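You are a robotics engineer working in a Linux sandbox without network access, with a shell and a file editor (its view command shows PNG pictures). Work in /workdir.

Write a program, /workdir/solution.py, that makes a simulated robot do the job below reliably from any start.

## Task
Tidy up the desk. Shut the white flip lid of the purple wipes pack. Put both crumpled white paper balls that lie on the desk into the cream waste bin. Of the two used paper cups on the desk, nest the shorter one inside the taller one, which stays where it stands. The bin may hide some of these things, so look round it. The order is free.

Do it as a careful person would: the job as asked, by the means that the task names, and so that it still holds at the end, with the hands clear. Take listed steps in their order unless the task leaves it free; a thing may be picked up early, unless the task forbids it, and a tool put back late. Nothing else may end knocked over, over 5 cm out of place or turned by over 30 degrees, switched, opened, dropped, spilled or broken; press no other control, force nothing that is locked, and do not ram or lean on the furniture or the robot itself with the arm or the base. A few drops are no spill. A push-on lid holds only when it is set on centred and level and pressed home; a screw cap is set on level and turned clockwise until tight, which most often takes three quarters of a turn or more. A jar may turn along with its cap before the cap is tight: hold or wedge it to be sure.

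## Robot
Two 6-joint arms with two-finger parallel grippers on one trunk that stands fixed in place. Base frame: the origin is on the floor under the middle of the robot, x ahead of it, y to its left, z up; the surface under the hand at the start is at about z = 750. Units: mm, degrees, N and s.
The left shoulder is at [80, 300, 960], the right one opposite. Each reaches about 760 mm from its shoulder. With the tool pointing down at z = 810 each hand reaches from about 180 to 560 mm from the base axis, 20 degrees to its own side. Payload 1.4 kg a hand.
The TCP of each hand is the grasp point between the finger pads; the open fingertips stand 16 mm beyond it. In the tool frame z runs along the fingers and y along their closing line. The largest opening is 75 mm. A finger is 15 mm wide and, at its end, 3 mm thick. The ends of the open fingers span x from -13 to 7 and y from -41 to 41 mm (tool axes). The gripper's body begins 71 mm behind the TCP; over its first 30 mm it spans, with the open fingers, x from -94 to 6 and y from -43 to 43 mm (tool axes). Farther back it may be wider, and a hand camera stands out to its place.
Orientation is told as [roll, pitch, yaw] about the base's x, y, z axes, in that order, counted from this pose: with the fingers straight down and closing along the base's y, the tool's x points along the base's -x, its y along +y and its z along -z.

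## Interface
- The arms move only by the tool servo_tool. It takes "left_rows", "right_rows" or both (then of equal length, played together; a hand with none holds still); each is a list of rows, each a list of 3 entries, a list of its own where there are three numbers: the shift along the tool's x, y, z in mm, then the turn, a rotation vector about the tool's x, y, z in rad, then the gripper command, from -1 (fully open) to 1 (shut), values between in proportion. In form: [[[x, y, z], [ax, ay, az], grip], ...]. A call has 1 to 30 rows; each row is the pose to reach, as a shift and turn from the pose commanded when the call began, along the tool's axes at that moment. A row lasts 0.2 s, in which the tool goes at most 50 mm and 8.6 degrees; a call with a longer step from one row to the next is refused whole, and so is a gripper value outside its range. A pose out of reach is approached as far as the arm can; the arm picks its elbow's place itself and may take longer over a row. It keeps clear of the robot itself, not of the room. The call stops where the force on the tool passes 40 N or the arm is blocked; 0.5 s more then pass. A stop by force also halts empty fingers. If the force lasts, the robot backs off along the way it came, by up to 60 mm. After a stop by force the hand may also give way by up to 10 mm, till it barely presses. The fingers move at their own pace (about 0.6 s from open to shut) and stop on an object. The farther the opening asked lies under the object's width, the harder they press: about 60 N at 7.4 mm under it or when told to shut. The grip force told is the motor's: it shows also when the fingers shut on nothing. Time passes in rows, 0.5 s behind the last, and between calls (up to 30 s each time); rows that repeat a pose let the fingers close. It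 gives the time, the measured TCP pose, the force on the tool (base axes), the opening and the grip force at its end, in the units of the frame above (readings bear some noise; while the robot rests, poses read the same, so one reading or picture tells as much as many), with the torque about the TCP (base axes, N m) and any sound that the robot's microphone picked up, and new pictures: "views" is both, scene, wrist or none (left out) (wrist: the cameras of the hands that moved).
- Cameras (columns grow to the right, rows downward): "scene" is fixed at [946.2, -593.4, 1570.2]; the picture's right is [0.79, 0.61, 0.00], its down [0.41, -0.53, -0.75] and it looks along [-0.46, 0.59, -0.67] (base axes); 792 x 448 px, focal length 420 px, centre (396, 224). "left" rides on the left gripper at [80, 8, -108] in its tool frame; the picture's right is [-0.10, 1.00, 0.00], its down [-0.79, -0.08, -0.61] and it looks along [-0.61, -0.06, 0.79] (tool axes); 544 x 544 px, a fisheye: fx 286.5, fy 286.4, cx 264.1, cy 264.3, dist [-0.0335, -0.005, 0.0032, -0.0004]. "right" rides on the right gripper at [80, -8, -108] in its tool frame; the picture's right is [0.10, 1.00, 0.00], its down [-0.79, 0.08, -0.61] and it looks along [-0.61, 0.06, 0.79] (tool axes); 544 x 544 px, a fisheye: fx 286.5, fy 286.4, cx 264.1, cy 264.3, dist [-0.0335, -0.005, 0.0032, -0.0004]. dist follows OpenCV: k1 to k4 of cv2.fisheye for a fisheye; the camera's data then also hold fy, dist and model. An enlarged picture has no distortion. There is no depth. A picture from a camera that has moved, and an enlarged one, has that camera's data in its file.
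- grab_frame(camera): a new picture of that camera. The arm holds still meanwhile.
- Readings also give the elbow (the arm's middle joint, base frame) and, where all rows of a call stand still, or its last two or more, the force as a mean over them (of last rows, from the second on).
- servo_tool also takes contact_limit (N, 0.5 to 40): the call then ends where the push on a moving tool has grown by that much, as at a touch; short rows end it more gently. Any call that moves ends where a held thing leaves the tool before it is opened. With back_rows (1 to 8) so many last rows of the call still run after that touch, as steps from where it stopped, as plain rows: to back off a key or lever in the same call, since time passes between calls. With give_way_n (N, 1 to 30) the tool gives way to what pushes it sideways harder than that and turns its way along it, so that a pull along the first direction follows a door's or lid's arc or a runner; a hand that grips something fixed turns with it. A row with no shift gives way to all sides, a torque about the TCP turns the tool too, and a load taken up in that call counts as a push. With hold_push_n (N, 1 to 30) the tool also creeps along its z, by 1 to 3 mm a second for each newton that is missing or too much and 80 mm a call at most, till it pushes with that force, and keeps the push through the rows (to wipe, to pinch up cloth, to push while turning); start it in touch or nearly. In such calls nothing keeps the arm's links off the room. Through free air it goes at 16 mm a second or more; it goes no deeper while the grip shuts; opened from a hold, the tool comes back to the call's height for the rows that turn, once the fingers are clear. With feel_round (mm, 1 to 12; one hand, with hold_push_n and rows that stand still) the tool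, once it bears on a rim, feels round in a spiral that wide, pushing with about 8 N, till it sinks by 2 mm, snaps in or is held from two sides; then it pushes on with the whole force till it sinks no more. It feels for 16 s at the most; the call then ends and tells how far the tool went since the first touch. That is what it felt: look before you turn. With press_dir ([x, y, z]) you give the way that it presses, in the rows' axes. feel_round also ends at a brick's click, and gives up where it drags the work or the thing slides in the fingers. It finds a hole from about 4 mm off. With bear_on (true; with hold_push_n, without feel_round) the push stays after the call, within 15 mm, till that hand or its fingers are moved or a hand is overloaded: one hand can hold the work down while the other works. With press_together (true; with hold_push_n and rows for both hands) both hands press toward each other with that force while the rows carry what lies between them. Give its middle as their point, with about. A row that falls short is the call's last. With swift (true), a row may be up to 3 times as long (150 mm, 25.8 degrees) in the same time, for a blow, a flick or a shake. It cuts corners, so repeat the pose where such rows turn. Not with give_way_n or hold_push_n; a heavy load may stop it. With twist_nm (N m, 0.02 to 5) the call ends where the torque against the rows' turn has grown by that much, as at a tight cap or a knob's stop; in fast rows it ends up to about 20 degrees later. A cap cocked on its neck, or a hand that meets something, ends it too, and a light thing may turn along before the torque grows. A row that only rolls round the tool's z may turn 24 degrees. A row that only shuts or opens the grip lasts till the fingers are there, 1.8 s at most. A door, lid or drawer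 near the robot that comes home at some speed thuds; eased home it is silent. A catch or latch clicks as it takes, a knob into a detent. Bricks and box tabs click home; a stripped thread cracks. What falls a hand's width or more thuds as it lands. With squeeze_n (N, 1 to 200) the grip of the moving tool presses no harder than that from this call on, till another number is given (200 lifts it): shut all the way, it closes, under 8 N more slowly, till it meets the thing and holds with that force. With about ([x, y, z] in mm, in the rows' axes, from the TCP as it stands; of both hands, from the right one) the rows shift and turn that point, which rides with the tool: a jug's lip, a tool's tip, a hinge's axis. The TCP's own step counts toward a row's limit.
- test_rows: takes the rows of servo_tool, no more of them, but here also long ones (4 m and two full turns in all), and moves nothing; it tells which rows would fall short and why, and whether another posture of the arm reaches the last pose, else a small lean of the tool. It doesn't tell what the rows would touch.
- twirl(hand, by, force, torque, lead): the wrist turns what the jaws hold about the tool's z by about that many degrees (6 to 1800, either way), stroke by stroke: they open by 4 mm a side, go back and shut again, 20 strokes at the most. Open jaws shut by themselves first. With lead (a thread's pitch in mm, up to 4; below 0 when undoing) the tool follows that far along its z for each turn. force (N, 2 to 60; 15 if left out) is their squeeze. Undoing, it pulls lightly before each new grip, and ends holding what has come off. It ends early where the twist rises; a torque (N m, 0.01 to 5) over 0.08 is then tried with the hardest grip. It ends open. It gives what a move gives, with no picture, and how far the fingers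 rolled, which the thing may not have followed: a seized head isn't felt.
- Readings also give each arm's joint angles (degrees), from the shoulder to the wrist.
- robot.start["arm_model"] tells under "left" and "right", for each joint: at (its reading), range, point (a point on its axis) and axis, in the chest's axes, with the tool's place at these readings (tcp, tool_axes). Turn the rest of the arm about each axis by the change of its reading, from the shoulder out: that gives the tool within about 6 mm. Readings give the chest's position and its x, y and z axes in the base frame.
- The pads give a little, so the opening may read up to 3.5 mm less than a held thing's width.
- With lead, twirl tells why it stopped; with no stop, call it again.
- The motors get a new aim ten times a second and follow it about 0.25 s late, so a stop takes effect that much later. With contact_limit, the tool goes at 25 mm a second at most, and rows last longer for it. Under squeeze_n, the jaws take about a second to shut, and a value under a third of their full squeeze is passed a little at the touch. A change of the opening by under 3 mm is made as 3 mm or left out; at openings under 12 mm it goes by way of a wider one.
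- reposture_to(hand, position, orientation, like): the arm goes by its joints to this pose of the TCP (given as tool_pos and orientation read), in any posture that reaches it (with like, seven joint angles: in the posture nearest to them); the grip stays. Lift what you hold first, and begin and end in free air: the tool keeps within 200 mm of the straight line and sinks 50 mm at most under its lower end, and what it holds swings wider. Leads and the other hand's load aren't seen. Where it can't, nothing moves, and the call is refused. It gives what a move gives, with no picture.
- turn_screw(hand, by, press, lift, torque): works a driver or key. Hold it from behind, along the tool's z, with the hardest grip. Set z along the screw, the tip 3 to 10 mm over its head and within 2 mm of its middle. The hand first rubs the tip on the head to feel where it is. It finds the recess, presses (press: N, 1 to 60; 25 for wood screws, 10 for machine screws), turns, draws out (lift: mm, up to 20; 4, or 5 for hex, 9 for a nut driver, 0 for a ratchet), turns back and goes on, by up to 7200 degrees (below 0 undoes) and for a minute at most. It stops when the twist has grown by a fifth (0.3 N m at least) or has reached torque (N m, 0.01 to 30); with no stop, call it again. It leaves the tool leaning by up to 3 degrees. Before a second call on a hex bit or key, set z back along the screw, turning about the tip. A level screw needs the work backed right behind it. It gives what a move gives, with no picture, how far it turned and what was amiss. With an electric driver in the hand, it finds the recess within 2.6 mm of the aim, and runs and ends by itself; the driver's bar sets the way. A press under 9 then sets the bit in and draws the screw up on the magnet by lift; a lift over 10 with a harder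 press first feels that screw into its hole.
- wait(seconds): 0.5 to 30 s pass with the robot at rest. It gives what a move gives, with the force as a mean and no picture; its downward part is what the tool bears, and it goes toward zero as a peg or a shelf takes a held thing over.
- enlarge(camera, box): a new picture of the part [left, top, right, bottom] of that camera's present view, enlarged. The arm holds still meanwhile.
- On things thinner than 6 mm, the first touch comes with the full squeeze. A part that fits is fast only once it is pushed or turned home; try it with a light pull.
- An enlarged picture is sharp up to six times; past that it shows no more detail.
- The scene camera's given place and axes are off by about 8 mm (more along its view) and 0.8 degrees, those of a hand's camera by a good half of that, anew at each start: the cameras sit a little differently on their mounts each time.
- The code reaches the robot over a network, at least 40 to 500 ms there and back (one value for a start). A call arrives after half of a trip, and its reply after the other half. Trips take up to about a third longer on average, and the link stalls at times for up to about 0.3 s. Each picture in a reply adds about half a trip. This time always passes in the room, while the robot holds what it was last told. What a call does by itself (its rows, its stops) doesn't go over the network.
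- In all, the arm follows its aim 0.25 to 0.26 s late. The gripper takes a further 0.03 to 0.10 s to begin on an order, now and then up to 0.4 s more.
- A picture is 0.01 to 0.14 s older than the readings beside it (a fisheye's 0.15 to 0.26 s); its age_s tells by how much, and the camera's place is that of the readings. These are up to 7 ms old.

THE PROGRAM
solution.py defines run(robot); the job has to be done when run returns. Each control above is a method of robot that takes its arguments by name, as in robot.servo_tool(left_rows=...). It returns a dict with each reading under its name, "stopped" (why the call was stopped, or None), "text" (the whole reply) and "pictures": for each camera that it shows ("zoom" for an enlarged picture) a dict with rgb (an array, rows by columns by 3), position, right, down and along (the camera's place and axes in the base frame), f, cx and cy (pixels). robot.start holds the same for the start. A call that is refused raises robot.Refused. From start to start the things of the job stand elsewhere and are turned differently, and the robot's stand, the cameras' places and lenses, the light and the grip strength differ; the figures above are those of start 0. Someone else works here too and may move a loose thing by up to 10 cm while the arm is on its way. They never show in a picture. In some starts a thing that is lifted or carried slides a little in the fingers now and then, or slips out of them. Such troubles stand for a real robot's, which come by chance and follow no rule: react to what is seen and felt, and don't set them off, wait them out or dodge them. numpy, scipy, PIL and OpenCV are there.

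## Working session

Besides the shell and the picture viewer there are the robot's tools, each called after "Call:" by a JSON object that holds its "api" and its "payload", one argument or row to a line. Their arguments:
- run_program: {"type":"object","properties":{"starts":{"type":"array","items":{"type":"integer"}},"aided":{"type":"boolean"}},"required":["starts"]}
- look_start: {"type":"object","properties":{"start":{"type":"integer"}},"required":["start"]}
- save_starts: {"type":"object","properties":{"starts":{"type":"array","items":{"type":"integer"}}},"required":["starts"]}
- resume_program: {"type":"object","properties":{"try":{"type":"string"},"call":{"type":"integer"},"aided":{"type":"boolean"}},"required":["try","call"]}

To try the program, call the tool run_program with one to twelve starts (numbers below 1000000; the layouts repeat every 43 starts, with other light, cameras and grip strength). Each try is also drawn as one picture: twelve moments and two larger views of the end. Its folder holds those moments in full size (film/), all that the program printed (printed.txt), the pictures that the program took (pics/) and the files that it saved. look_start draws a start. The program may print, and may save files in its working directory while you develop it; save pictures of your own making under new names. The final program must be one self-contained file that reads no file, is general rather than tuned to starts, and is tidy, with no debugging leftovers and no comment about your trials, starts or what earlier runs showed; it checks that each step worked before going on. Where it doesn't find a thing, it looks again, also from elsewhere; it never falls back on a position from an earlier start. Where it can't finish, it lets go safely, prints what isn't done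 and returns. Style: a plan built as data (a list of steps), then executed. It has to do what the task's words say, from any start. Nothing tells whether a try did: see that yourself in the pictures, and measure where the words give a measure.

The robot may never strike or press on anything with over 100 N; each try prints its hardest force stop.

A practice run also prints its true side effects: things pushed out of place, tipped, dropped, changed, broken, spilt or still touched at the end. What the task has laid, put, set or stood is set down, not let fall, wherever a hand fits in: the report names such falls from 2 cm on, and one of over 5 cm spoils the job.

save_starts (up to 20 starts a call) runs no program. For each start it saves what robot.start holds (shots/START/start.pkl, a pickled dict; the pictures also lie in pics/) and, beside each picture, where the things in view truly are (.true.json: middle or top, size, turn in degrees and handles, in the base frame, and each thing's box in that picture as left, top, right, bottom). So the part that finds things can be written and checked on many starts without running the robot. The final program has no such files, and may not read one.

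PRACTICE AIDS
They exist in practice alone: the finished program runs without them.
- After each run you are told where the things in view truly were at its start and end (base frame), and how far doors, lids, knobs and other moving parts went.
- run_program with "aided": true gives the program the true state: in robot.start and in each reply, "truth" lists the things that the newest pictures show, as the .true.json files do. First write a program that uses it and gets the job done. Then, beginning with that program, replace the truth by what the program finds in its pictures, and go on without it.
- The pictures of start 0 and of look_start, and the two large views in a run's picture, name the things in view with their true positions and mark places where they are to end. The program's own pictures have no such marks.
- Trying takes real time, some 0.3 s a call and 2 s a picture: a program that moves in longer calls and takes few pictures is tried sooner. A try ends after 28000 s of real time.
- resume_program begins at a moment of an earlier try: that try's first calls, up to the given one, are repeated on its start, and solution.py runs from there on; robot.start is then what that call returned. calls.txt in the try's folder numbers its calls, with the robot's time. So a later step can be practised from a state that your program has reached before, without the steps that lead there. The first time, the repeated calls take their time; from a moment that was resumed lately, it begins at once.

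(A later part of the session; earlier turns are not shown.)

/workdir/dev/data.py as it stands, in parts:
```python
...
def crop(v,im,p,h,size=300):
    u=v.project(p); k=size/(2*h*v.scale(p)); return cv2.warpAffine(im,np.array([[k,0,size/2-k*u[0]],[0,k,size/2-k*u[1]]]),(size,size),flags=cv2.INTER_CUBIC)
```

Call:
{"api": "run_program", "payload": {
  "starts": [521017,530006,539037,548026,557015,566005,575038],
  "aided": false
}}

```text
start 521017: the program ran to its end; ended at 243 s after 143 calls; force stops 0; side effects: none; picture: runs/066_start521017/film.png
truly, at the start (base frame, mm): wipes lid middle [660.0, 204.0, 845.0], turned to 100.0 degrees (shut 0.0, open 150.0); paper ball middle [722.0, -298.0, 773.0]; waste bin middle [490.0, -75.0, 878.0], turned 4.0 degrees; paper ball middle [487.0, 205.0, 768.0]; used paper cup middle [402.0, -307.0, 799.0], turned -93.0 degrees; tall used paper cup middle [825.0, -272.0, 808.0], turned -113.0 degrees; wet wipe middle [660.0, 170.0, 799.0], its own corners [[592.0, 132.0, 798.0], [593.0, 203.0, 802.0], [728.0, 203.0, 802.0], [727.0, 132.0, 798.0]], 36% lying open; wet wipes pack middle [660.0, 170.0, 781.0], turned -90.0 degrees; charging plug middle [665.0, -469.0, 754.0], turned 90.0 degrees
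truly, at the end (base frame, mm): wipes lid middle [664.0, 168.0, 816.0], turned to -0.0 degrees (shut 0.0, open 150.0); waste bin middle [490.0, -75.0, 878.0], turned 4.0 degrees; used paper cup middle [826.0, -272.0, 843.0], turned -133.0 degrees; tall used paper cup middle [827.0, -272.0, 808.0], turned -111.0 degrees
truly, parts that move: wipes lid turns from 0 (shut) to 150 (open) degrees: 100 at the start, -0 to 100 on the way, -0 at the end; small notebook cover turns from 0 (shut) to 175 (open) degrees: -0 at the start, -0 to -0 on the way, -0 at the end; earbud case lid turns from 0 (shut) to 105 (open) degrees: -0 at the start, -0 to -0 on the way, -0 at the end; forward arrow key slides from 0 (shut) to 1 (open) mm: -0 at the start, -0 to -0 on the way, -0 at the end; down arrow key slides from 0 (shut) to 1 (open) mm: -0 at the start, -0 to -0 on the way, -0 at the end; end key slides from 0 (shut) to 1 (open) mm: -0 at the start, -0 to -0 on the way, -0 at the end; up arrow key slides from 0 (shut) to 1 (open) mm: -0 at the start, -0 to -0 on the way, -0 at the end; ctrl key slides from 0 (shut) to 1 (open) mm: -0 at the start, -0 to -0 on the way, -0 at the end
The desk is tidy.

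start 530006: the program ran to its end; ended at 243 s after 144 calls; force stops 0; side effects: none; picture: runs/066_start530006/film.png
truly, at the start (base frame, mm): wipes lid middle [660.0, 254.0, 845.0], turned to 100.0 degrees (shut 0.0, open 150.0); paper ball middle [722.0, -248.0, 773.0]; waste bin middle [447.0, -35.0, 878.0], turned 7.0 degrees; paper ball middle [487.0, 255.0, 768.0]; used paper cup middle [595.0, -257.0, 799.0], turned 130.0 degrees; tall used paper cup middle [696.0, -85.0, 808.0], turned 47.0 degrees; wet wipe middle [660.0, 220.0, 799.0], its own corners [[592.0, 182.0, 798.0], [593.0, 253.0, 802.0], [728.0, 253.0, 802.0], [727.0, 182.0, 798.0]], 36% lying open; wet wipes pack middle [660.0, 220.0, 781.0], turned -90.0 degrees
truly, at the end (base frame, mm): wipes lid middle [663.0, 218.0, 816.0], turned to -0.0 degrees (shut 0.0, open 150.0); paper ball middle [420.0, 5.0, 777.0]; waste bin middle [447.0, -35.0, 878.0], turned 7.0 degrees; used paper cup middle [694.0, -86.0, 843.0], turned 177.0 degrees; tall used paper cup middle [694.0, -86.0, 808.0], turned 42.0 degrees
truly, parts that move: wipes lid turns from 0 (shut) to 150 (open) degrees: 100 at the start, -0 to 100 on the way, -0 at the end; small notebook cover turns from 0 (shut) to 175 (open) degrees: -0 at the start, -0 to -0 on the way, -0 at the end; earbud case lid turns from 0 (shut) to 105 (open) degrees: -0 at the start, -0 to -0 on the way, -0 at the end; ctrl key slides from 0 (shut) to 1 (open) mm: -0 at the start, -0 to -0 on the way, -0 at the end; fn key slides from 0 (shut) to 1 (open) mm: -0 at the start, -0 to -0 on the way, -0 at the end; shift key slides from 0 (shut) to 1 (open) mm: -0 at the start, -0 to -0 on the way, -0 at the end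; lock key slides from 0 (shut) to 1 (open) mm: -0 at the start, -0 to -0 on the way, -0 at the end; forward arrow key slides from 0 (shut) to 1 (open) mm: -0 at the start, -0 to -0 on the way, -0 at the end
Could not put the other paper ball into the bin this time: there is too little room at a paper ball.
The desk is tidy.

start 539037: the program ran to its end; ended at 270 s after 148 calls; force stops 0; side effects: none; picture: runs/066_start539037/film.png
truly, at the start (base frame, mm): wipes lid middle [610.0, 204.0, 845.0], turned to 100.0 degrees (shut 0.0, open 150.0); paper ball middle [672.0, -298.0, 773.0]; waste bin middle [430.0, -50.0, 878.0], turned -90.0 degrees; paper ball middle [437.0, 205.0, 768.0]; used paper cup middle [364.0, -356.0, 799.0], turned -29.0 degrees; tall used paper cup middle [631.0, -99.0, 808.0], turned -104.0 degrees; wet wipe middle [610.0, 170.0, 799.0], its own corners [[542.0, 132.0, 798.0], [543.0, 203.0, 802.0], [678.0, 203.0, 802.0], [677.0, 132.0, 798.0]], 36% lying open; wet wipes pack middle [610.0, 170.0, 781.0], turned -90.0 degrees; drinking bottle middle [805.0, -385.0, 845.0], turned -90.0 degrees; bottle cap middle [805.0, -387.0, 940.0], turned -90.0 degrees; small notebook cover middle [813.0, 333.0, 754.0], turned to -0.0 degrees (shut 0.0, open 175.0); small notebook middle [813.0, 333.0, 752.0], turned 39.0 degrees; earbud case lid middle [814.0, 180.0, 771.0], turned to -0.0 degrees (shut 0.0, open 105.0)
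truly, at the end (base frame, mm): wipes lid middle [610.0, 169.0, 816.0], turned to -0.0 degrees (shut 0.0, open 150.0); waste bin middle [430.0, -50.0, 878.0], turned -90.0 degrees; used paper cup middle [629.0, -101.0, 844.0], turned 9.0 degrees; tall used paper cup middle [630.0, -101.0, 808.0], turned -104.0 degrees; charging plug middle [615.0, -469.0, 754.0], turned 90.0 degrees; wet wipe middle [610.0, 170.0, 799.0], its own corners [[543.0, 132.0, 798.0], [543.0, 203.0, 802.0], [678.0, 203.0, 802.0], [678.0, 132.0, 798.0]], 36% lying open
truly, parts that move: wipes lid turns from 0 (shut) to 150 (open) degrees: 100 at the start, -0 to 100 on the way, -0 at the end; small notebook cover turns from 0 (shut) to 175 (open) degrees: -0 at the start, -0 to -0 on the way, -0 at the end; earbud case lid turns from 0 (shut) to 105 (open) degrees: -0 at the start, -0 to -0 on the way, -0 at the end; ctrl key slides from 0 (shut) to 1 (open) mm: -0 at the start, -0 to -0 on the way, -0 at the end; fn key slides from 0 (shut) to 1 (open) mm: -0 at the start, -0 to -0 on the way, -0 at the end; shift key slides from 0 (shut) to 1 (open) mm: -0 at the start, -0 to -0 on the way, -0 at the end; caps key slides from 0 (shut) to 1 (open) mm: -0 at the start, -0 to -0 on the way, -0 at the end; forward arrow key slides from 0 (shut) to 1 (open) mm: -0 at the start, -0 to -0 on the way, -0 at the end
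The desk is tidy.

start 548026: the program ran to its end; ended at 237 s after 154 calls; force stops 0; side effects: none; picture: runs/066_start548026/film.png
truly, at the start (base frame, mm): wipes lid middle [660.0, 204.0, 845.0], turned to 100.0 degrees (shut 0.0, open 150.0); paper ball middle [722.0, -298.0, 773.0]; waste bin middle [510.0, -51.0, 878.0], turned 83.0 degrees; paper ball middle [487.0, 205.0, 768.0]; used paper cup middle [434.0, -244.0, 799.0], turned 95.0 degrees; tall used paper cup middle [807.0, -260.0, 808.0], turned 21.0 degrees; wet wipe middle [660.0, 170.0, 799.0], its own corners [[592.0, 132.0, 798.0], [593.0, 203.0, 802.0], [728.0, 203.0, 802.0], [727.0, 132.0, 798.0]], 36% lying open; wet wipes pack middle [660.0, 170.0, 781.0], turned -90.0 degrees; charging plug middle [665.0, -469.0, 754.0], turned 90.0 degrees
truly, at the end (base frame, mm): wipes lid middle [662.0, 169.0, 816.0], turned to -0.0 degrees (shut 0.0, open 150.0); waste bin middle [510.0, -51.0, 878.0], turned 83.0 degrees; used paper cup middle [807.0, -261.0, 843.0], turned 45.0 degrees; tall used paper cup middle [807.0, -260.0, 808.0], turned 22.0 degrees
truly, parts that move: wipes lid turns from 0 (shut) to 150 (open) degrees: 100 at the start, -0 to 100 on the way, -0 at the end; small notebook cover turns from 0 (shut) to 175 (open) degrees: -0 at the start, -0 to -0 on the way, -0 at the end; earbud case lid turns from 0 (shut) to 105 (open) degrees: -0 at the start, -0 to -0 on the way, -0 at the end; ctrl key slides from 0 (shut) to 1 (open) mm: -0 at the start, -0 to -0 on the way, -0 at the end; fn key slides from 0 (shut) to 1 (open) mm: -0 at the start, -0 to -0 on the way, -0 at the end; shift key slides from 0 (shut) to 1 (open) mm: -0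 at the start, -0 to -0 on the way, -0 at the end; lock key slides from 0 (shut) to 1 (open) mm: -0 at the start, -0 to -0 on the way, -0 at the end; forward arrow key slides from 0 (shut) to 1 (open) mm: -0 at the start, -0 to -0 on the way, -0 at the end
The desk is tidy.

start 557015: the program ran to its end; ended at 236 s after 139 calls; force stops 0; side effects: none; picture: runs/066_start557015/film.png
truly, at the start (base frame, mm): wipes lid middle [660.0, 254.0, 845.0], turned to 100.0 degrees (shut 0.0, open 150.0); paper ball middle [722.0, -248.0, 773.0]; waste bin middle [465.0, 15.0, 878.0], turned -100.0 degrees; paper ball middle [487.0, 255.0, 768.0]; used paper cup middle [528.0, -200.0, 799.0], turned 4.0 degrees; tall used paper cup middle [685.0, -95.0, 808.0], turned 102.0 degrees; wet wipe middle [660.0, 220.0, 799.0], its own corners [[592.0, 182.0, 798.0], [593.0, 253.0, 802.0], [728.0, 253.0, 802.0], [727.0, 182.0, 798.0]], 36% lying open; wet wipes pack middle [660.0, 220.0, 781.0], turned -90.0 degrees; binned tissue middle [463.0, 31.0, 765.0], its own corners [[428.0, 73.0, 796.0], [375.0, -7.0, 760.0], [501.0, 4.0, 786.0], [538.0, 72.0, 754.0]], 72% lying open
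truly, at the end (base frame, mm): wipes lid middle [662.0, 219.0, 816.0], turned to -0.0 degrees (shut 0.0, open 150.0); paper ball middle [439.0, 67.0, 781.0]; waste bin middle [465.0, 15.0, 878.0], turned -100.0 degrees; used paper cup middle [685.0, -95.0, 843.0], turned 34.0 degrees; tall used paper cup middle [685.0, -95.0, 808.0], turned 101.0 degrees
truly, parts that move: wipes lid turns from 0 (shut) to 150 (open) degrees: 100 at the start, -0 to 100 on the way, -0 at the end; small notebook cover turns from 0 (shut) to 175 (open) degrees: -0 at the start, -0 to -0 on the way, -0 at the end; earbud case lid turns from 0 (shut) to 105 (open) degrees: -0 at the start, -0 to -0 on the way, -0 at the end; ctrl key slides from 0 (shut) to 1 (open) mm: -0 at the start, -0 to -0 on the way, -0 at the end; fn key slides from 0 (shut) to 1 (open) mm: -0 at the start, -0 to -0 on the way, -0 at the end; shift key slides from 0 (shut) to 1 (open) mm: -0 at the start, -0 to -0 on the way, -0 at the end; forward arrow key slides from 0 (shut) to 1 (open) mm: -0 at the start, -0 to -0 on the way, -0 at the end; down arrow key slides from 0 (shut) to 1 (open) mm: -0 at the start, -0 to -0 on the way, -0 at the end
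The desk is tidy.

start 566005: the program ran to its end; ended at 219 s after 142 calls; force stops 0; side effects: none; picture: runs/066_start566005/film.png
truly, at the start (base frame, mm): wipes lid middle [660.0, 254.0, 845.0], turned to 100.0 degrees (shut 0.0, open 150.0); paper ball middle [722.0, -248.0, 773.0]; waste bin middle [474.0, -20.0, 878.0], turned 44.0 degrees; paper ball middle [487.0, 255.0, 768.0]; used paper cup middle [554.0, -256.0, 799.0], turned -63.0 degrees; tall used paper cup middle [700.0, -53.0, 808.0], turned 4.0 degrees; wet wipe middle [660.0, 220.0, 799.0], its own corners [[592.0, 182.0, 798.0], [593.0, 253.0, 802.0], [728.0, 253.0, 802.0], [727.0, 182.0, 798.0]], 36% lying open; wet wipes pack middle [660.0, 220.0, 781.0], turned -90.0 degrees; binned tissue middle [466.0, -34.0, 765.0], its own corners [[471.0, -88.0, 795.0], [560.0, -54.0, 760.0], [450.0, 10.0, 786.0], [382.0, -23.0, 754.0]], 72% lying open; discarded note middle [480.0, 19.0, 754.0], its own corners [[505.0, -28.0, 754.0], [528.0, 44.0, 754.0], [456.0, 67.0, 754.0], [433.0, -5.0, 754.0]], 100% lying open
truly, at the end (base frame, mm): wipes lid middle [663.0, 218.0, 816.0], turned to -0.0 degrees (shut 0.0, open 150.0); paper ball middle [487.0, -8.0, 778.0]; waste bin middle [474.0, -20.0, 878.0], turned 44.0 degrees; used paper cup middle [699.0, -50.0, 843.0], turned -2.0 degrees; tall used paper cup middle [700.0, -50.0, 808.0], turned -2.0 degrees; binned tissue middle [469.0, -34.0, 761.0], its own corners [[478.0, -107.0, 769.0], [559.0, -56.0, 762.0], [455.0, 21.0, 781.0], [381.0, -23.0, 754.0]], 76% lying open
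truly, parts that move: wipes lid turns from 0 (shut) to 150 (open) degrees: 100 at the start, -0 to 100 on the way, -0 at the end; small notebook cover turns from 0 (shut) to 175 (open) degrees: -0 at the start, -0 to -0 on the way, -0 at the end; earbud case lid turns from 0 (shut) to 105 (open) degrees: -0 at the start, -0 to -0 on the way, -0 at the end; ctrl key slides from 0 (shut) to 1 (open) mm: -0 at the start, -0 to -0 on the way, -0 at the end; fn key slides from 0 (shut) to 1 (open) mm: -0 at the start, -0 to -0 on the way, -0 at the end; shift key slides from 0 (shut) to 1 (open) mm: -0 at the start, -0 to -0 on the way, -0 at the end; forward arrow key slides from 0 (shut) to 1 (open) mm: -0 at the start, -0 to -0 on the way, -0 at the end; down arrow key slides from 0 (shut) to 1 (open) mm: -0 at the start, -0 to -0 on the way, -0 at the end
The desk is tidy.

start 575038: the program ran to its end; ended at 208 s after 139 calls; force stops 0; side effects: none; picture: runs/066_start575038/film.png
truly, at the start (base frame, mm): wipes lid middle [610.0, 154.0, 845.0], turned to 100.0 degrees (shut 0.0, open 150.0); paper ball middle [672.0, -348.0, 773.0]; waste bin middle [443.0, -122.0, 878.0], turned -97.0 degrees; paper ball middle [437.0, 155.0, 768.0]; used paper cup middle [405.0, -442.0, 799.0], turned -103.0 degrees; tall used paper cup middle [642.0, -189.0, 808.0], turned -131.0 degrees; wet wipe middle [610.0, 120.0, 799.0], its own corners [[542.0, 82.0, 798.0], [543.0, 153.0, 802.0], [678.0, 153.0, 802.0], [677.0, 82.0, 798.0]], 36% lying open; wet wipes pack middle [610.0, 120.0, 781.0], turned -90.0 degrees; charging plug middle [615.0, -519.0, 754.0], turned 90.0 degrees; small notebook cover middle [813.0, 283.0, 754.0], turned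 to -0.0 degrees (shut 0.0, open 175.0); small notebook middle [813.0, 283.0, 752.0], turned 39.0 degrees
truly, at the end (base frame, mm): wipes lid middle [610.0, 119.0, 816.0], turned to -0.0 degrees (shut 0.0, open 150.0); waste bin middle [443.0, -122.0, 878.0], turned -97.0 degrees; used paper cup middle [642.0, -190.0, 849.0], turned 10.0 degrees; tall used paper cup middle [642.0, -189.0, 808.0], turned -132.0 degrees
truly, parts that move: wipes lid turns from 0 (shut) to 150 (open) degrees: 100 at the start, -0 to 100 on the way, -0 at the end; small notebook cover turns from 0 (shut) to 175 (open) degrees: -0 at the start, -0 to -0 on the way, -0 at the end; earbud case lid turns from 0 (shut) to 105 (open) degrees: -0 at the start, -0 to -0 on the way, -0 at the end; ctrl key slides from 0 (shut) to 1 (open) mm: -0 at the start, -0 to -0 on the way, -0 at the end; forward arrow key slides from 0 (shut) to 1 (open) mm: -0 at the start, -0 to -0 on the way, -0 at the end; down arrow key slides from 0 (shut) to 1 (open) mm: -0 at the start, -0 to -0 on the way, -0 at the end; up arrow key slides from 0 (shut) to 1 (open) mm: -0 at the start, -0 to -0 on the way, -0 at the end; end key slides from 0 (shut) to 1 (open) mm: -0 at the start, -0 to -0 on the way, -0 at the end
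The desk is tidy.
```

```bash
cd /workdir; python3 - <<'E'
from PIL import Image
import glob
a=Image.open('/workdir/dev/a.png')
p=Image.open('runs/065_start421027/pics/146_right.png').convert('RGB')
fs=sorted(glob.glob('runs/066_start575038/pics/*_right.png'))
q=Image.open(fs[-1]).convert('RGB')
W=Image.new('RGB',(1440,400+544))
W.paste(a,(0,0)); W.paste(p,(0,400)); W.paste(q,(560,400))
W.save('dev/b.png')
E
grep -n -i "goal" -r start0 2>/dev/null | head
```

```text
(no output)
```

View /workdir/dev/b.png

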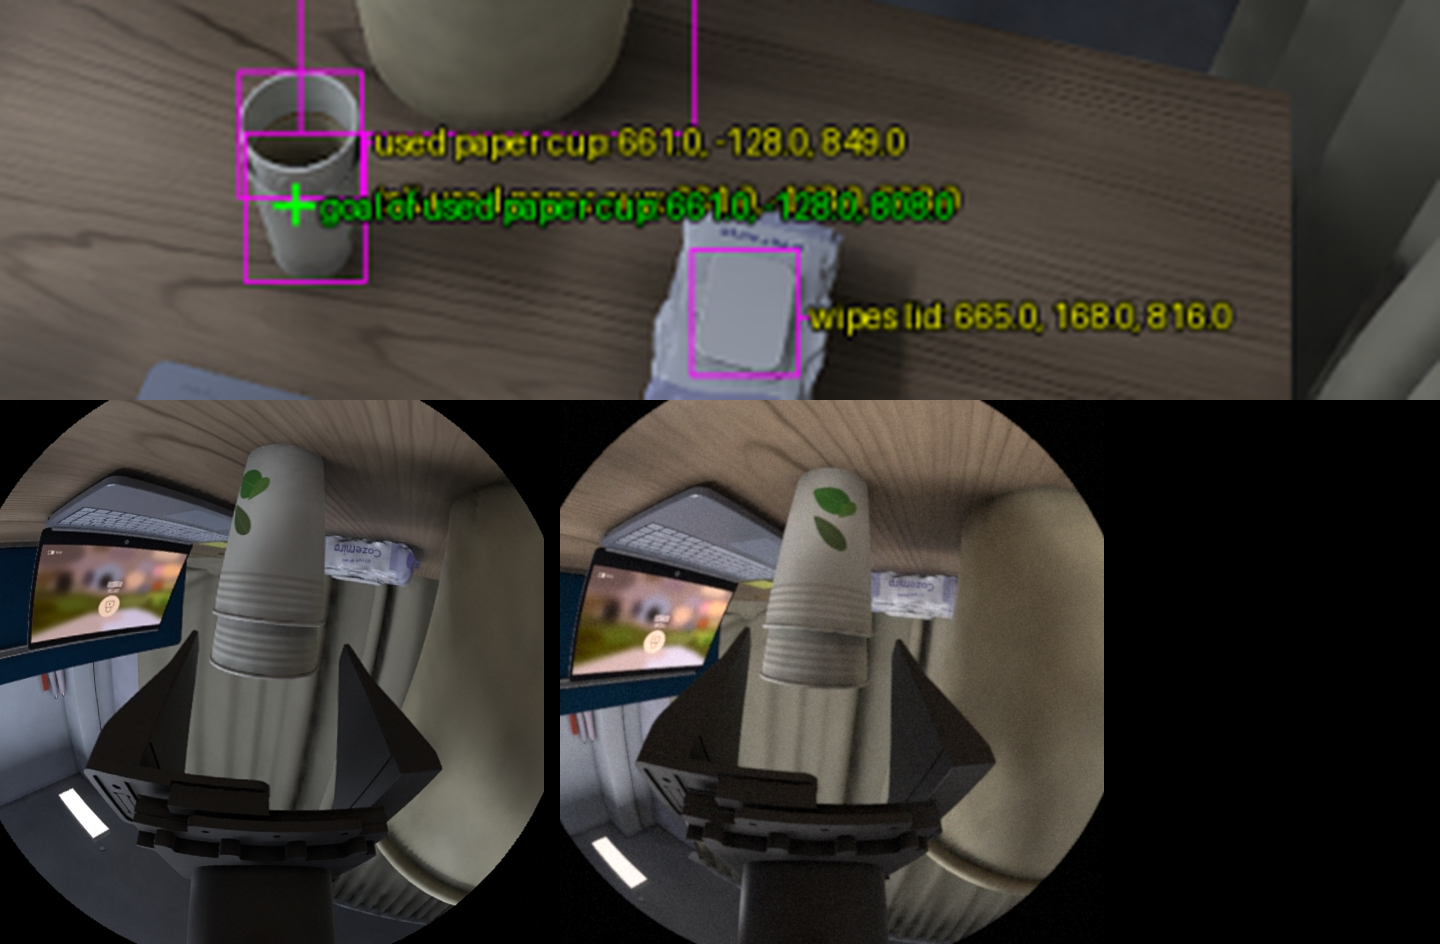

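```bash
python3 -c "
print([b+(k-b)%43 for b,k in zip(range(612000,700000,9000),(1,9,8,37,19,40,17,30))])"
```

```text
[612020, 621015, 630001, 639017, 648029, 657037, 666001, 675001]
```

Call:
{"api": "run_program", "payload": {
  "starts": [612020,621015,630001,639017,648029,657037,666001,675001],
  "aided": false
}}

```text
start 612020: the program ran to its end; ended at 299 s after 162 calls; force stops 0; side effects: none; picture: runs/067_start612020/film.png
truly, at the start (base frame, mm): wipes lid middle [660.0, 154.0, 845.0], turned to 100.0 degrees (shut 0.0, open 150.0); paper ball middle [722.0, -348.0, 773.0]; waste bin middle [539.0, -101.0, 878.0], turned 177.0 degrees; paper ball middle [487.0, 155.0, 768.0]; used paper cup middle [455.0, -365.0, 799.0], turned 170.0 degrees; tall used paper cup middle [627.0, -309.0, 808.0], turned 34.0 degrees; discarded note middle [506.0, -123.0, 754.0], its own corners [[524.0, -73.0, 754.0], [455.0, -106.0, 754.0], [488.0, -174.0, 754.0], [557.0, -141.0, 754.0]], 100% lying open; binned tissue middle [555.0, -97.0, 765.0], its own corners [[592.0, -57.0, 795.0], [505.0, -15.0, 760.0], [533.0, -138.0, 785.0], [605.0, -166.0, 754.0]], 71% lying open; wet wipe middle [660.0, 120.0, 799.0], its own corners [[592.0, 82.0, 798.0], [593.0, 153.0, 802.0], [728.0, 153.0, 802.0], [727.0, 82.0, 798.0]], 36% lying open; wet wipes pack middle [660.0, 120.0, 781.0], turned -90.0 degrees; charging plug middle [665.0, -519.0, 754.0], turned 90.0 degrees
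truly, at the end (base frame, mm): wipes lid middle [662.0, 118.0, 816.0], turned to -0.0 degrees (shut 0.0, open 150.0); paper ball middle [505.0, -160.0, 782.0]; waste bin middle [539.0, -101.0, 878.0], turned 177.0 degrees; paper ball middle [523.0, -94.0, 772.0]; used paper cup middle [627.0, -309.0, 848.0], turned -139.0 degrees; tall used paper cup middle [627.0, -309.0, 808.0], turned 34.0 degrees
truly, parts that move: wipes lid turns from 0 (shut) to 150 (open) degrees: 100 at the start, -0 to 100 on the way, -0 at the end; small notebook cover turns from 0 (shut) to 175 (open) degrees: -0 at the start, -0 to -0 on the way, -0 at the end; earbud case lid turns from 0 (shut) to 105 (open) degrees: -0 at the start, -0 to -0 on the way, -0 at the end; forward arrow key slides from 0 (shut) to 1 (open) mm: -0 at the start, -0 to -0 on the way, -0 at the end; down arrow key slides from 0 (shut) to 1 (open) mm: -0 at the start, -0 to -0 on the way, -0 at the end; up arrow key slides from 0 (shut) to 1 (open) mm: -0 at the start, -0 to -0 on the way, -0 at the end; back arrow key slides from 0 (shut) to 1 (open) mm: -0 at the start, -0 to -0 on the way, -0 at the end; second shift key slides from 0 (shut) to 1 (open) mm: -0 at the start, -0 to -0 on the way, -0 at the end
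Could not put the other paper ball into the bin this time: there is too little room at a paper ball.
The desk is tidy.

start 621015: the program ran to its end; ended at 502 s after 272 calls; force stops 0; side effects: none; picture: runs/067_start621015/film.png
truly, at the start (base frame, mm): wipes lid middle [710.0, 204.0, 845.0], turned to 100.0 degrees (shut 0.0, open 150.0); paper ball middle [772.0, -298.0, 773.0]; waste bin middle [503.0, -56.0, 878.0], turned 67.0 degrees; paper ball middle [537.0, 205.0, 768.0]; used paper cup middle [535.0, -347.0, 799.0], turned -23.0 degrees; tall used paper cup middle [687.0, -276.0, 808.0], turned 22.0 degrees; binned tissue middle [502.0, -72.0, 765.0], its own corners [[527.0, -120.0, 795.0], [595.0, -54.0, 760.0], [469.0, -38.0, 786.0], [419.0, -95.0, 754.0]], 71% lying open; wet wipe middle [710.0, 170.0, 799.0], its own corners [[642.0, 132.0, 798.0], [643.0, 203.0, 802.0], [778.0, 203.0, 802.0], [777.0, 132.0, 798.0]], 36% lying open; wet wipes pack middle [710.0, 170.0, 781.0], turned -90.0 degrees; charging plug middle [715.0, -469.0, 754.0], turned 90.0 degrees
truly, at the end (base frame, mm): wipes lid middle [711.0, 169.0, 816.0], turned to -0.0 degrees (shut 0.0, open 150.0); paper ball middle [504.0, -58.0, 781.0]; waste bin middle [503.0, -56.0, 878.0], turned 67.0 degrees; paper ball middle [475.0, -113.0, 777.0]; used paper cup middle [686.0, -274.0, 847.0], turned -18.0 degrees; tall used paper cup middle [686.0, -274.0, 808.0], turned 21.0 degrees; binned tissue middle [504.0, -74.0, 762.0], its own corners [[533.0, -111.0, 789.0], [596.0, -54.0, 761.0], [470.0, -39.0, 773.0], [423.0, -101.0, 754.0]], 73% lying open
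truly, parts that move: wipes lid turns from 0 (shut) to 150 (open) degrees: 100 at the start, -0 to 100 on the way, -0 at the end; small notebook cover turns from 0 (shut) to 175 (open) degrees: -0 at the start, -0 to -0 on the way, -0 at the end; earbud case lid turns from 0 (shut) to 105 (open) degrees: -0 at the start, -0 to -0 on the way, -0 at the end; click pad slides from 0 (shut) to 1 (open) mm: -0 at the start, -0 to -0 on the way, -0 at the end; shift key slides from 0 (shut) to 1 (open) mm: -0 at the start, -0 to -0 on the way, -0 at the end; space key slides from 0 (shut) to 1 (open) mm: -0 at the start, -0 to -0 on the way, -0 at the end; ctrl key slides from 0 (shut) to 1 (open) mm: -0 at the start, -0 to -0 on the way, -0 at the end; caps key slides from 0 (shut) to 1 (open) mm: -0 at the start, -0 to -0 on the way, -0 at the end
Could not put the other paper ball into the bin this time: there is too little room at a paper ball.
Could not put the other paper ball into the bin this time: there is too little room at a paper ball.
Could not put the other paper ball into the bin this time: there is too little room at a paper ball.
Could not put the other paper ball into the bin this time: there is too little room at a paper ball.
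The desk is tidy.

start 630001: the program ran to its end; ended at 281 s after 170 calls; force stops 0; side effects: none; picture: runs/067_start630001/film.png
truly, at the start (base frame, mm): wipes lid middle [660.0, 154.0, 845.0], turned to 100.0 degrees (shut 0.0, open 150.0); paper ball middle [722.0, -348.0, 773.0]; waste bin middle [486.0, -162.0, 878.0], turned 51.0 degrees; paper ball middle [487.0, 155.0, 768.0]; used paper cup middle [445.0, -394.0, 799.0], turned -92.0 degrees; tall used paper cup middle [712.0, -169.0, 808.0], turned -94.0 degrees; binned tissue middle [480.0, -177.0, 765.0], its own corners [[491.0, -231.0, 796.0], [576.0, -185.0, 760.0], [459.0, -136.0, 786.0], [395.0, -177.0, 754.0]], 71% lying open; wet wipe middle [660.0, 120.0, 799.0], its own corners [[592.0, 82.0, 798.0], [593.0, 153.0, 802.0], [728.0, 153.0, 802.0], [727.0, 82.0, 798.0]], 36% lying open; wet wipes pack middle [660.0, 120.0, 781.0], turned -90.0 degrees; charging plug middle [665.0, -519.0, 754.0], turned 90.0 degrees
truly, at the end (base frame, mm): wipes lid middle [662.0, 118.0, 816.0], turned to -0.0 degrees (shut 0.0, open 150.0); waste bin middle [499.0, -139.0, 878.0], turned 53.0 degrees; used paper cup middle [712.0, -170.0, 843.0], turned 18.0 degrees; tall used paper cup middle [712.0, -170.0, 808.0], turned -95.0 degrees; binned tissue middle [494.0, -155.0, 761.0], its own corners [[520.0, -209.0, 762.0], [589.0, -158.0, 760.0], [470.0, -113.0, 755.0], [409.0, -159.0, 754.0]], 74% lying open
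truly, parts that move: wipes lid turns from 0 (shut) to 150 (open) degrees: 100 at the start, -0 to 100 on the way, -0 at the end; small notebook cover turns from 0 (shut) to 175 (open) degrees: -0 at the start, -0 to -0 on the way, -0 at the end; earbud case lid turns from 0 (shut) to 105 (open) degrees: -0 at the start, -0 to -0 on the way, -0 at the end; ctrl key slides from 0 (shut) to 1 (open) mm: -0 at the start, -0 to -0 on the way, -0 at the end; forward arrow key slides from 0 (shut) to 1 (open) mm: -0 at the start, -0 to -0 on the way, -0 at the end; down arrow key slides from 0 (shut) to 1 (open) mm: -0 at the start, -0 to -0 on the way, -0 at the end; end key slides from 0 (shut) to 1 (open) mm: -0 at the start, -0 to -0 on the way, -0 at the end; up arrow key slides from 0 (shut) to 1 (open) mm: -0 at the start, -0 to -0 on the way, -0 at the end
Could not nest the short cup in the tall one this time: there is too little room at the cups.
Could not nest the short cup in the tall one this time: there is too little room at the cups.
The desk is tidy.

start 639017: the program ran to its end; ended at 224 s after 147 calls; force stops 0; side effects: none; picture: runs/067_start639017/film.png
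truly, at the start (base frame, mm): wipes lid middle [710.0, 154.0, 845.0], turned to 100.0 degrees (shut 0.0, open 150.0); paper ball middle [772.0, -348.0, 773.0]; waste bin middle [517.0, -76.0, 878.0], turned -180.0 degrees; paper ball middle [537.0, 155.0, 768.0]; used paper cup middle [578.0, -303.0, 799.0], turned 47.0 degrees; tall used paper cup middle [722.0, -215.0, 808.0], turned 121.0 degrees; wet wipe middle [710.0, 120.0, 799.0], its own corners [[642.0, 82.0, 798.0], [643.0, 153.0, 802.0], [778.0, 153.0, 802.0], [777.0, 82.0, 798.0]], 36% lying open; wet wipes pack middle [710.0, 120.0, 781.0], turned -90.0 degrees; charging plug middle [715.0, -519.0, 754.0], turned 90.0 degrees
truly, at the end (base frame, mm): wipes lid middle [710.0, 119.0, 816.0], turned to -0.0 degrees (shut 0.0, open 150.0); paper ball middle [454.0, -107.0, 781.0]; waste bin middle [517.0, -76.0, 878.0], turned -180.0 degrees; used paper cup middle [722.0, -215.0, 843.0], turned 77.0 degrees; tall used paper cup middle [722.0, -215.0, 808.0], turned 122.0 degrees
truly, parts that move: wipes lid turns from 0 (shut) to 150 (open) degrees: 100 at the start, -0 to 100 on the way, -0 at the end; small notebook cover turns from 0 (shut) to 175 (open) degrees: -0 at the start, -0 to -0 on the way, -0 at the end; earbud case lid turns from 0 (shut) to 105 (open) degrees: -0 at the start, -0 to -0 on the way, -0 at the end; ctrl key slides from 0 (shut) to 1 (open) mm: -0 at the start, -0 to -0 on the way, -0 at the end; fn key slides from 0 (shut) to 1 (open) mm: -0 at the start, -0 to -0 on the way, -0 at the end; click pad slides from 0 (shut) to 1 (open) mm: -0 at the start, -0 to -0 on the way, -0 at the end; lock key slides from 0 (shut) to 1 (open) mm: -0 at the start, -0 to -0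 on the way, -0 at the end; shift key slides from 0 (shut) to 1 (open) mm: -0 at the start, -0 to -0 on the way, -0 at the end
Could not put the other paper ball into the bin this time: there is too little room at a paper ball.
The desk is tidy.

start 648029: the program ran to its end; ended at 259 s after 164 calls; force stops 0; side effects: none; picture: runs/067_start648029/film.png
truly, at the start (base frame, mm): wipes lid middle [710.0, 254.0, 845.0], turned to 100.0 degrees (shut 0.0, open 150.0); paper ball middle [772.0, -248.0, 773.0]; waste bin middle [524.0, -20.0, 878.0], turned -164.0 degrees; paper ball middle [537.0, 255.0, 768.0]; used paper cup middle [598.0, -282.0, 799.0], turned -85.0 degrees; tall used paper cup middle [750.0, -50.0, 808.0], turned -161.0 degrees; wet wipe middle [710.0, 220.0, 799.0], its own corners [[642.0, 182.0, 798.0], [643.0, 253.0, 802.0], [778.0, 253.0, 802.0], [777.0, 182.0, 798.0]], 36% lying open; wet wipes pack middle [710.0, 220.0, 781.0], turned -90.0 degrees
truly, at the end (base frame, mm): wipes lid middle [710.0, 219.0, 816.0], turned to -0.0 degrees (shut 0.0, open 150.0); paper ball middle [517.0, 28.0, 778.0]; waste bin middle [524.0, -20.0, 878.0], turned -164.0 degrees; used paper cup middle [750.0, -51.0, 843.0], turned -27.0 degrees; tall used paper cup middle [750.0, -50.0, 808.0], turned -162.0 degrees
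truly, parts that move: wipes lid turns from 0 (shut) to 150 (open) degrees: 100 at the start, -0 to 100 on the way, -0 at the end; small notebook cover turns from 0 (shut) to 175 (open) degrees: -0 at the start, -0 to -0 on the way, -0 at the end; earbud case lid turns from 0 (shut) to 105 (open) degrees: -0 at the start, -0 to -0 on the way, -0 at the end; ctrl key slides from 0 (shut) to 1 (open) mm: -0 at the start, -0 to -0 on the way, -0 at the end; fn key slides from 0 (shut) to 1 (open) mm: -0 at the start, -0 to -0 on the way, -0 at the end; click pad slides from 0 (shut) to 1 (open) mm: -0 at the start, -0 to -0 on the way, -0 at the end; lock key slides from 0 (shut) to 1 (open) mm: -0 at the start, -0 to -0 on the way, -0 at the end; shift key slides from 0 (shut) to 1 (open) mm: -0 at the start, -0 to -0 on the way, -0 at the end
Could not put the other paper ball into the bin this time: there is too little room at a paper ball.
Could not nest the short cup in the tall one this time: there is too little room at the cups.
Could not put the other paper ball into the bin this time: there is too little room at a paper ball.
Could not nest the short cup in the tall one this time: there is too little room at the cups.
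The desk is tidy.

start 657037: the program ran to its end; ended at 329 s after 155 calls; force stops 0; side effects: none; picture: runs/067_start657037/film.png
truly, at the start (base frame, mm): wipes lid middle [610.0, 154.0, 845.0], turned to 100.0 degrees (shut 0.0, open 150.0); paper ball middle [672.0, -348.0, 773.0]; waste bin middle [434.0, -145.0, 878.0], turned 90.0 degrees; paper ball middle [437.0, 155.0, 768.0]; used paper cup middle [433.0, -425.0, 799.0], turned 121.0 degrees; tall used paper cup middle [631.0, -146.0, 808.0], turned -38.0 degrees; binned tissue middle [439.0, -161.0, 765.0], its own corners [[481.0, -195.0, 795.0], [518.0, -106.0, 760.0], [397.0, -142.0, 785.0], [372.0, -214.0, 754.0]], 71% lying open; wet wipe middle [610.0, 120.0, 799.0], its own corners [[542.0, 82.0, 798.0], [543.0, 153.0, 802.0], [678.0, 153.0, 802.0], [677.0, 82.0, 798.0]], 36% lying open; charging plug middle [615.0, -519.0, 754.0], turned 90.0 degrees; wet wipes pack middle [610.0, 120.0, 781.0], turned -90.0 degrees; discarded note middle [410.0, -113.0, 754.0], its own corners [[461.0, -128.0, 754.0], [425.0, -62.0, 754.0], [358.0, -98.0, 754.0], [395.0, -165.0, 754.0]], 100% lying open; drinking bottle middle [805.0, -435.0, 845.0], turned -90.0 degrees; bottle cap middle [805.0, -437.0, 940.0], turned -90.0 degrees; small notebook cover middle [813.0, 283.0, 754.0], turned to -0.0 degrees (shut 0.0, open 175.0); small notebook middle [813.0, 283.0, 752.0], turned 39.0 degrees
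truly, at the end (base frame, mm): wipes lid middle [613.0, 118.0, 816.0], turned to -0.0 degrees (shut 0.0, open 150.0); paper ball middle [366.0, -160.0, 781.0]; waste bin middle [416.0, -118.0, 878.0], turned 86.0 degrees; paper ball middle [381.0, -78.0, 773.0]; used paper cup middle [631.0, -148.0, 848.0], turned 172.0 degrees; tall used paper cup middle [631.0, -148.0, 808.0], turned -42.0 degrees; binned tissue middle [419.0, -133.0, 760.0], its own corners [[462.0, -169.0, 795.0], [501.0, -80.0, 758.0], [369.0, -108.0, 766.0], [352.0, -184.0, 754.0]], 76% lying open; charging plug middle [615.0, -519.0, 754.0], turned 90.0 degrees
truly, parts that move: wipes lid turns from 0 (shut) to 150 (open) degrees: 100 at the start, -0 to 100 on the way, -0 at the end; small notebook cover turns from 0 (shut) to 175 (open) degrees: -0 at the start, -0 to -0 on the way, -0 at the end; earbud case lid turns from 0 (shut) to 105 (open) degrees: -0 at the start, -0 to -0 on the way, -0 at the end; second shift key slides from 0 (shut) to 1 (open) mm: -0 at the start, -0 to -0 on the way, -0 at the end; enter key slides from 0 (shut) to 1 (open) mm: -0 at the start, -0 to -0 on the way, -0 at the end; click pad slides from 0 (shut) to 1 (open) mm: -0 at the start, -0 to -0 on the way, -0 at the end; space key slides from 0 (shut) to 1 (open) mm: -0 at the start, -0 to -0 on the way, -0 at the end; forward arrow key slides from 0 (shut) to 1 (open) mm: -0 at the start, -0 to -0 on the way, -0 at the end
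Could not nest the short cup in the tall one this time: there is too little room at the cups.
Could not nest the short cup in the tall one this time: there is too little room at the cups.
The desk is tidy.

start 666001: the program ran to its end; ended at 252 s after 163 calls; force stops 0; side effects: none; picture: runs/067_start666001/film.png
truly, at the start (base frame, mm): wipes lid middle [710.0, 204.0, 845.0], turned to 100.0 degrees (shut 0.0, open 150.0); paper ball middle [772.0, -298.0, 773.0]; waste bin middle [504.0, -69.0, 878.0], turned 94.0 degrees; paper ball middle [537.0, 205.0, 768.0]; used paper cup middle [510.0, -353.0, 799.0], turned 60.0 degrees; tall used paper cup middle [706.0, -218.0, 808.0], turned 1.0 degrees; wet wipe middle [710.0, 170.0, 799.0], its own corners [[642.0, 132.0, 798.0], [643.0, 203.0, 802.0], [778.0, 203.0, 802.0], [777.0, 132.0, 798.0]], 36% lying open; wet wipes pack middle [710.0, 170.0, 781.0], turned -90.0 degrees; charging plug middle [715.0, -469.0, 754.0], turned 90.0 degrees
truly, at the end (base frame, mm): wipes lid middle [710.0, 169.0, 816.0], turned to -0.0 degrees (shut 0.0, open 150.0); paper ball middle [493.0, -82.0, 783.0]; waste bin middle [504.0, -69.0, 878.0], turned 94.0 degrees; paper ball middle [441.0, -40.0, 776.0]; used paper cup middle [706.0, -218.0, 843.0], turned 113.0 degrees; tall used paper cup middle [706.0, -218.0, 808.0], turned 1.0 degrees
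truly, parts that move: wipes lid turns from 0 (shut) to 150 (open) degrees: 100 at the start, -0 to 100 on the way, -0 at the end; small notebook cover turns from 0 (shut) to 175 (open) degrees: -0 at the start, -0 to -0 on the way, -0 at the end; earbud case lid turns from 0 (shut) to 105 (open) degrees: -0 at the start, -0 to -0 on the way, -0 at the end; forward arrow key slides from 0 (shut) to 1 (open) mm: -0 at the start, -0 to -0 on the way, -0 at the end; down arrow key slides from 0 (shut) to 1 (open) mm: -0 at the start, -0 to -0 on the way, -0 at the end; end key slides from 0 (shut) to 1 (open) mm: -0 at the start, -0 to -0 on the way, -0 at the end; up arrow key slides from 0 (shut) to 1 (open) mm: -0 at the start, -0 to -0 on the way, -0 at the end; back arrow key slides from 0 (shut) to 1 (open) mm: -0 at the start, -0 to -0 on the way, -0 at the end
Could not put the other paper ball into the bin this time: there is too little room at a paper ball.
The desk is tidy.

start 675001: the program ran to its end; ended at 272 s after 165 calls; force stops 0; side effects: none; picture: runs/067_start675001/film.png
truly, at the start (base frame, mm): wipes lid middle [710.0, 204.0, 845.0], turned to 100.0 degrees (shut 0.0, open 150.0); paper ball middle [772.0, -298.0, 773.0]; waste bin middle [503.0, -82.0, 878.0], turned 96.0 degrees; paper ball middle [537.0, 205.0, 768.0]; used paper cup middle [547.0, -411.0, 799.0], turned 98.0 degrees; tall used paper cup middle [710.0, -216.0, 808.0], turned -9.0 degrees; wet wipe middle [710.0, 170.0, 799.0], its own corners [[642.0, 132.0, 798.0], [643.0, 203.0, 802.0], [778.0, 203.0, 802.0], [777.0, 132.0, 798.0]], 36% lying open; wet wipes pack middle [710.0, 170.0, 781.0], turned -90.0 degrees; charging plug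 middle [715.0, -469.0, 754.0], turned 90.0 degrees
truly, at the end (base frame, mm): wipes lid middle [710.0, 169.0, 816.0], turned to -0.0 degrees (shut 0.0, open 150.0); paper ball middle [563.0, -108.0, 778.0]; waste bin middle [503.0, -82.0, 878.0], turned 96.0 degrees; used paper cup middle [709.0, -217.0, 843.0], turned 144.0 degrees; tall used paper cup middle [709.0, -217.0, 808.0], turned -13.0 degrees
truly, parts that move: wipes lid turns from 0 (shut) to 150 (open) degrees: 100 at the start, -0 to 100 on the way, -0 at the end; small notebook cover turns from 0 (shut) to 175 (open) degrees: -0 at the start, -0 to -0 on the way, -0 at the end; earbud case lid turns from 0 (shut) to 105 (open) degrees: -0 at the start, -0 to -0 on the way, -0 at the end; forward arrow key slides from 0 (shut) to 1 (open) mm: -0 at the start, -0 to -0 on the way, -0 at the end; down arrow key slides from 0 (shut) to 1 (open) mm: -0 at the start, -0 to -0 on the way, -0 at the end; ctrl key slides from 0 (shut) to 1 (open) mm: -0 at the start, -0 to -0 on the way, -0 at the end; fn key slides from 0 (shut) to 1 (open) mm: -0 at the start, -0 to -0 on the way, -0 at the end; click pad slides from 0 (shut) to 1 (open) mm: -0 at the start, -0 to -0 on the way, -0 at the end
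Could not put the other paper ball into the bin this time: there is too little room at a paper ball.
The desk is tidy.
```

```bash
cd /workdir; python3 - <<'E'
from PIL import Image, ImageDraw
import glob
ds=sorted(glob.glob('runs/06[567]_*'))
W=Image.new('RGB',(4*440,6*250))
for n,d in enumerate(ds):
    f=sorted(glob.glob(d+'/film/*.png'))[-1]
    im=Image.open(f).convert('RGB'); w,h=im.size
    c=im.crop((int(w*.14),int(h*.28),int(w*.86),h)).resize((440,250),Image.LANCZOS)
    c=c.point(lambda v:min(255,int(255*(v/255)**0.7)))
    ImageDraw.Draw(c).text((3,3),d[-6:],fill='yellow')
    W.paste(c,((n%4)*440,(n//4)*250))
W.save('dev/a.png'); print(len(ds), im.size)
E
cmp solution.py runs/067_start621015/solution.py && echo same
```

```text
23 (640, 400)
same
```

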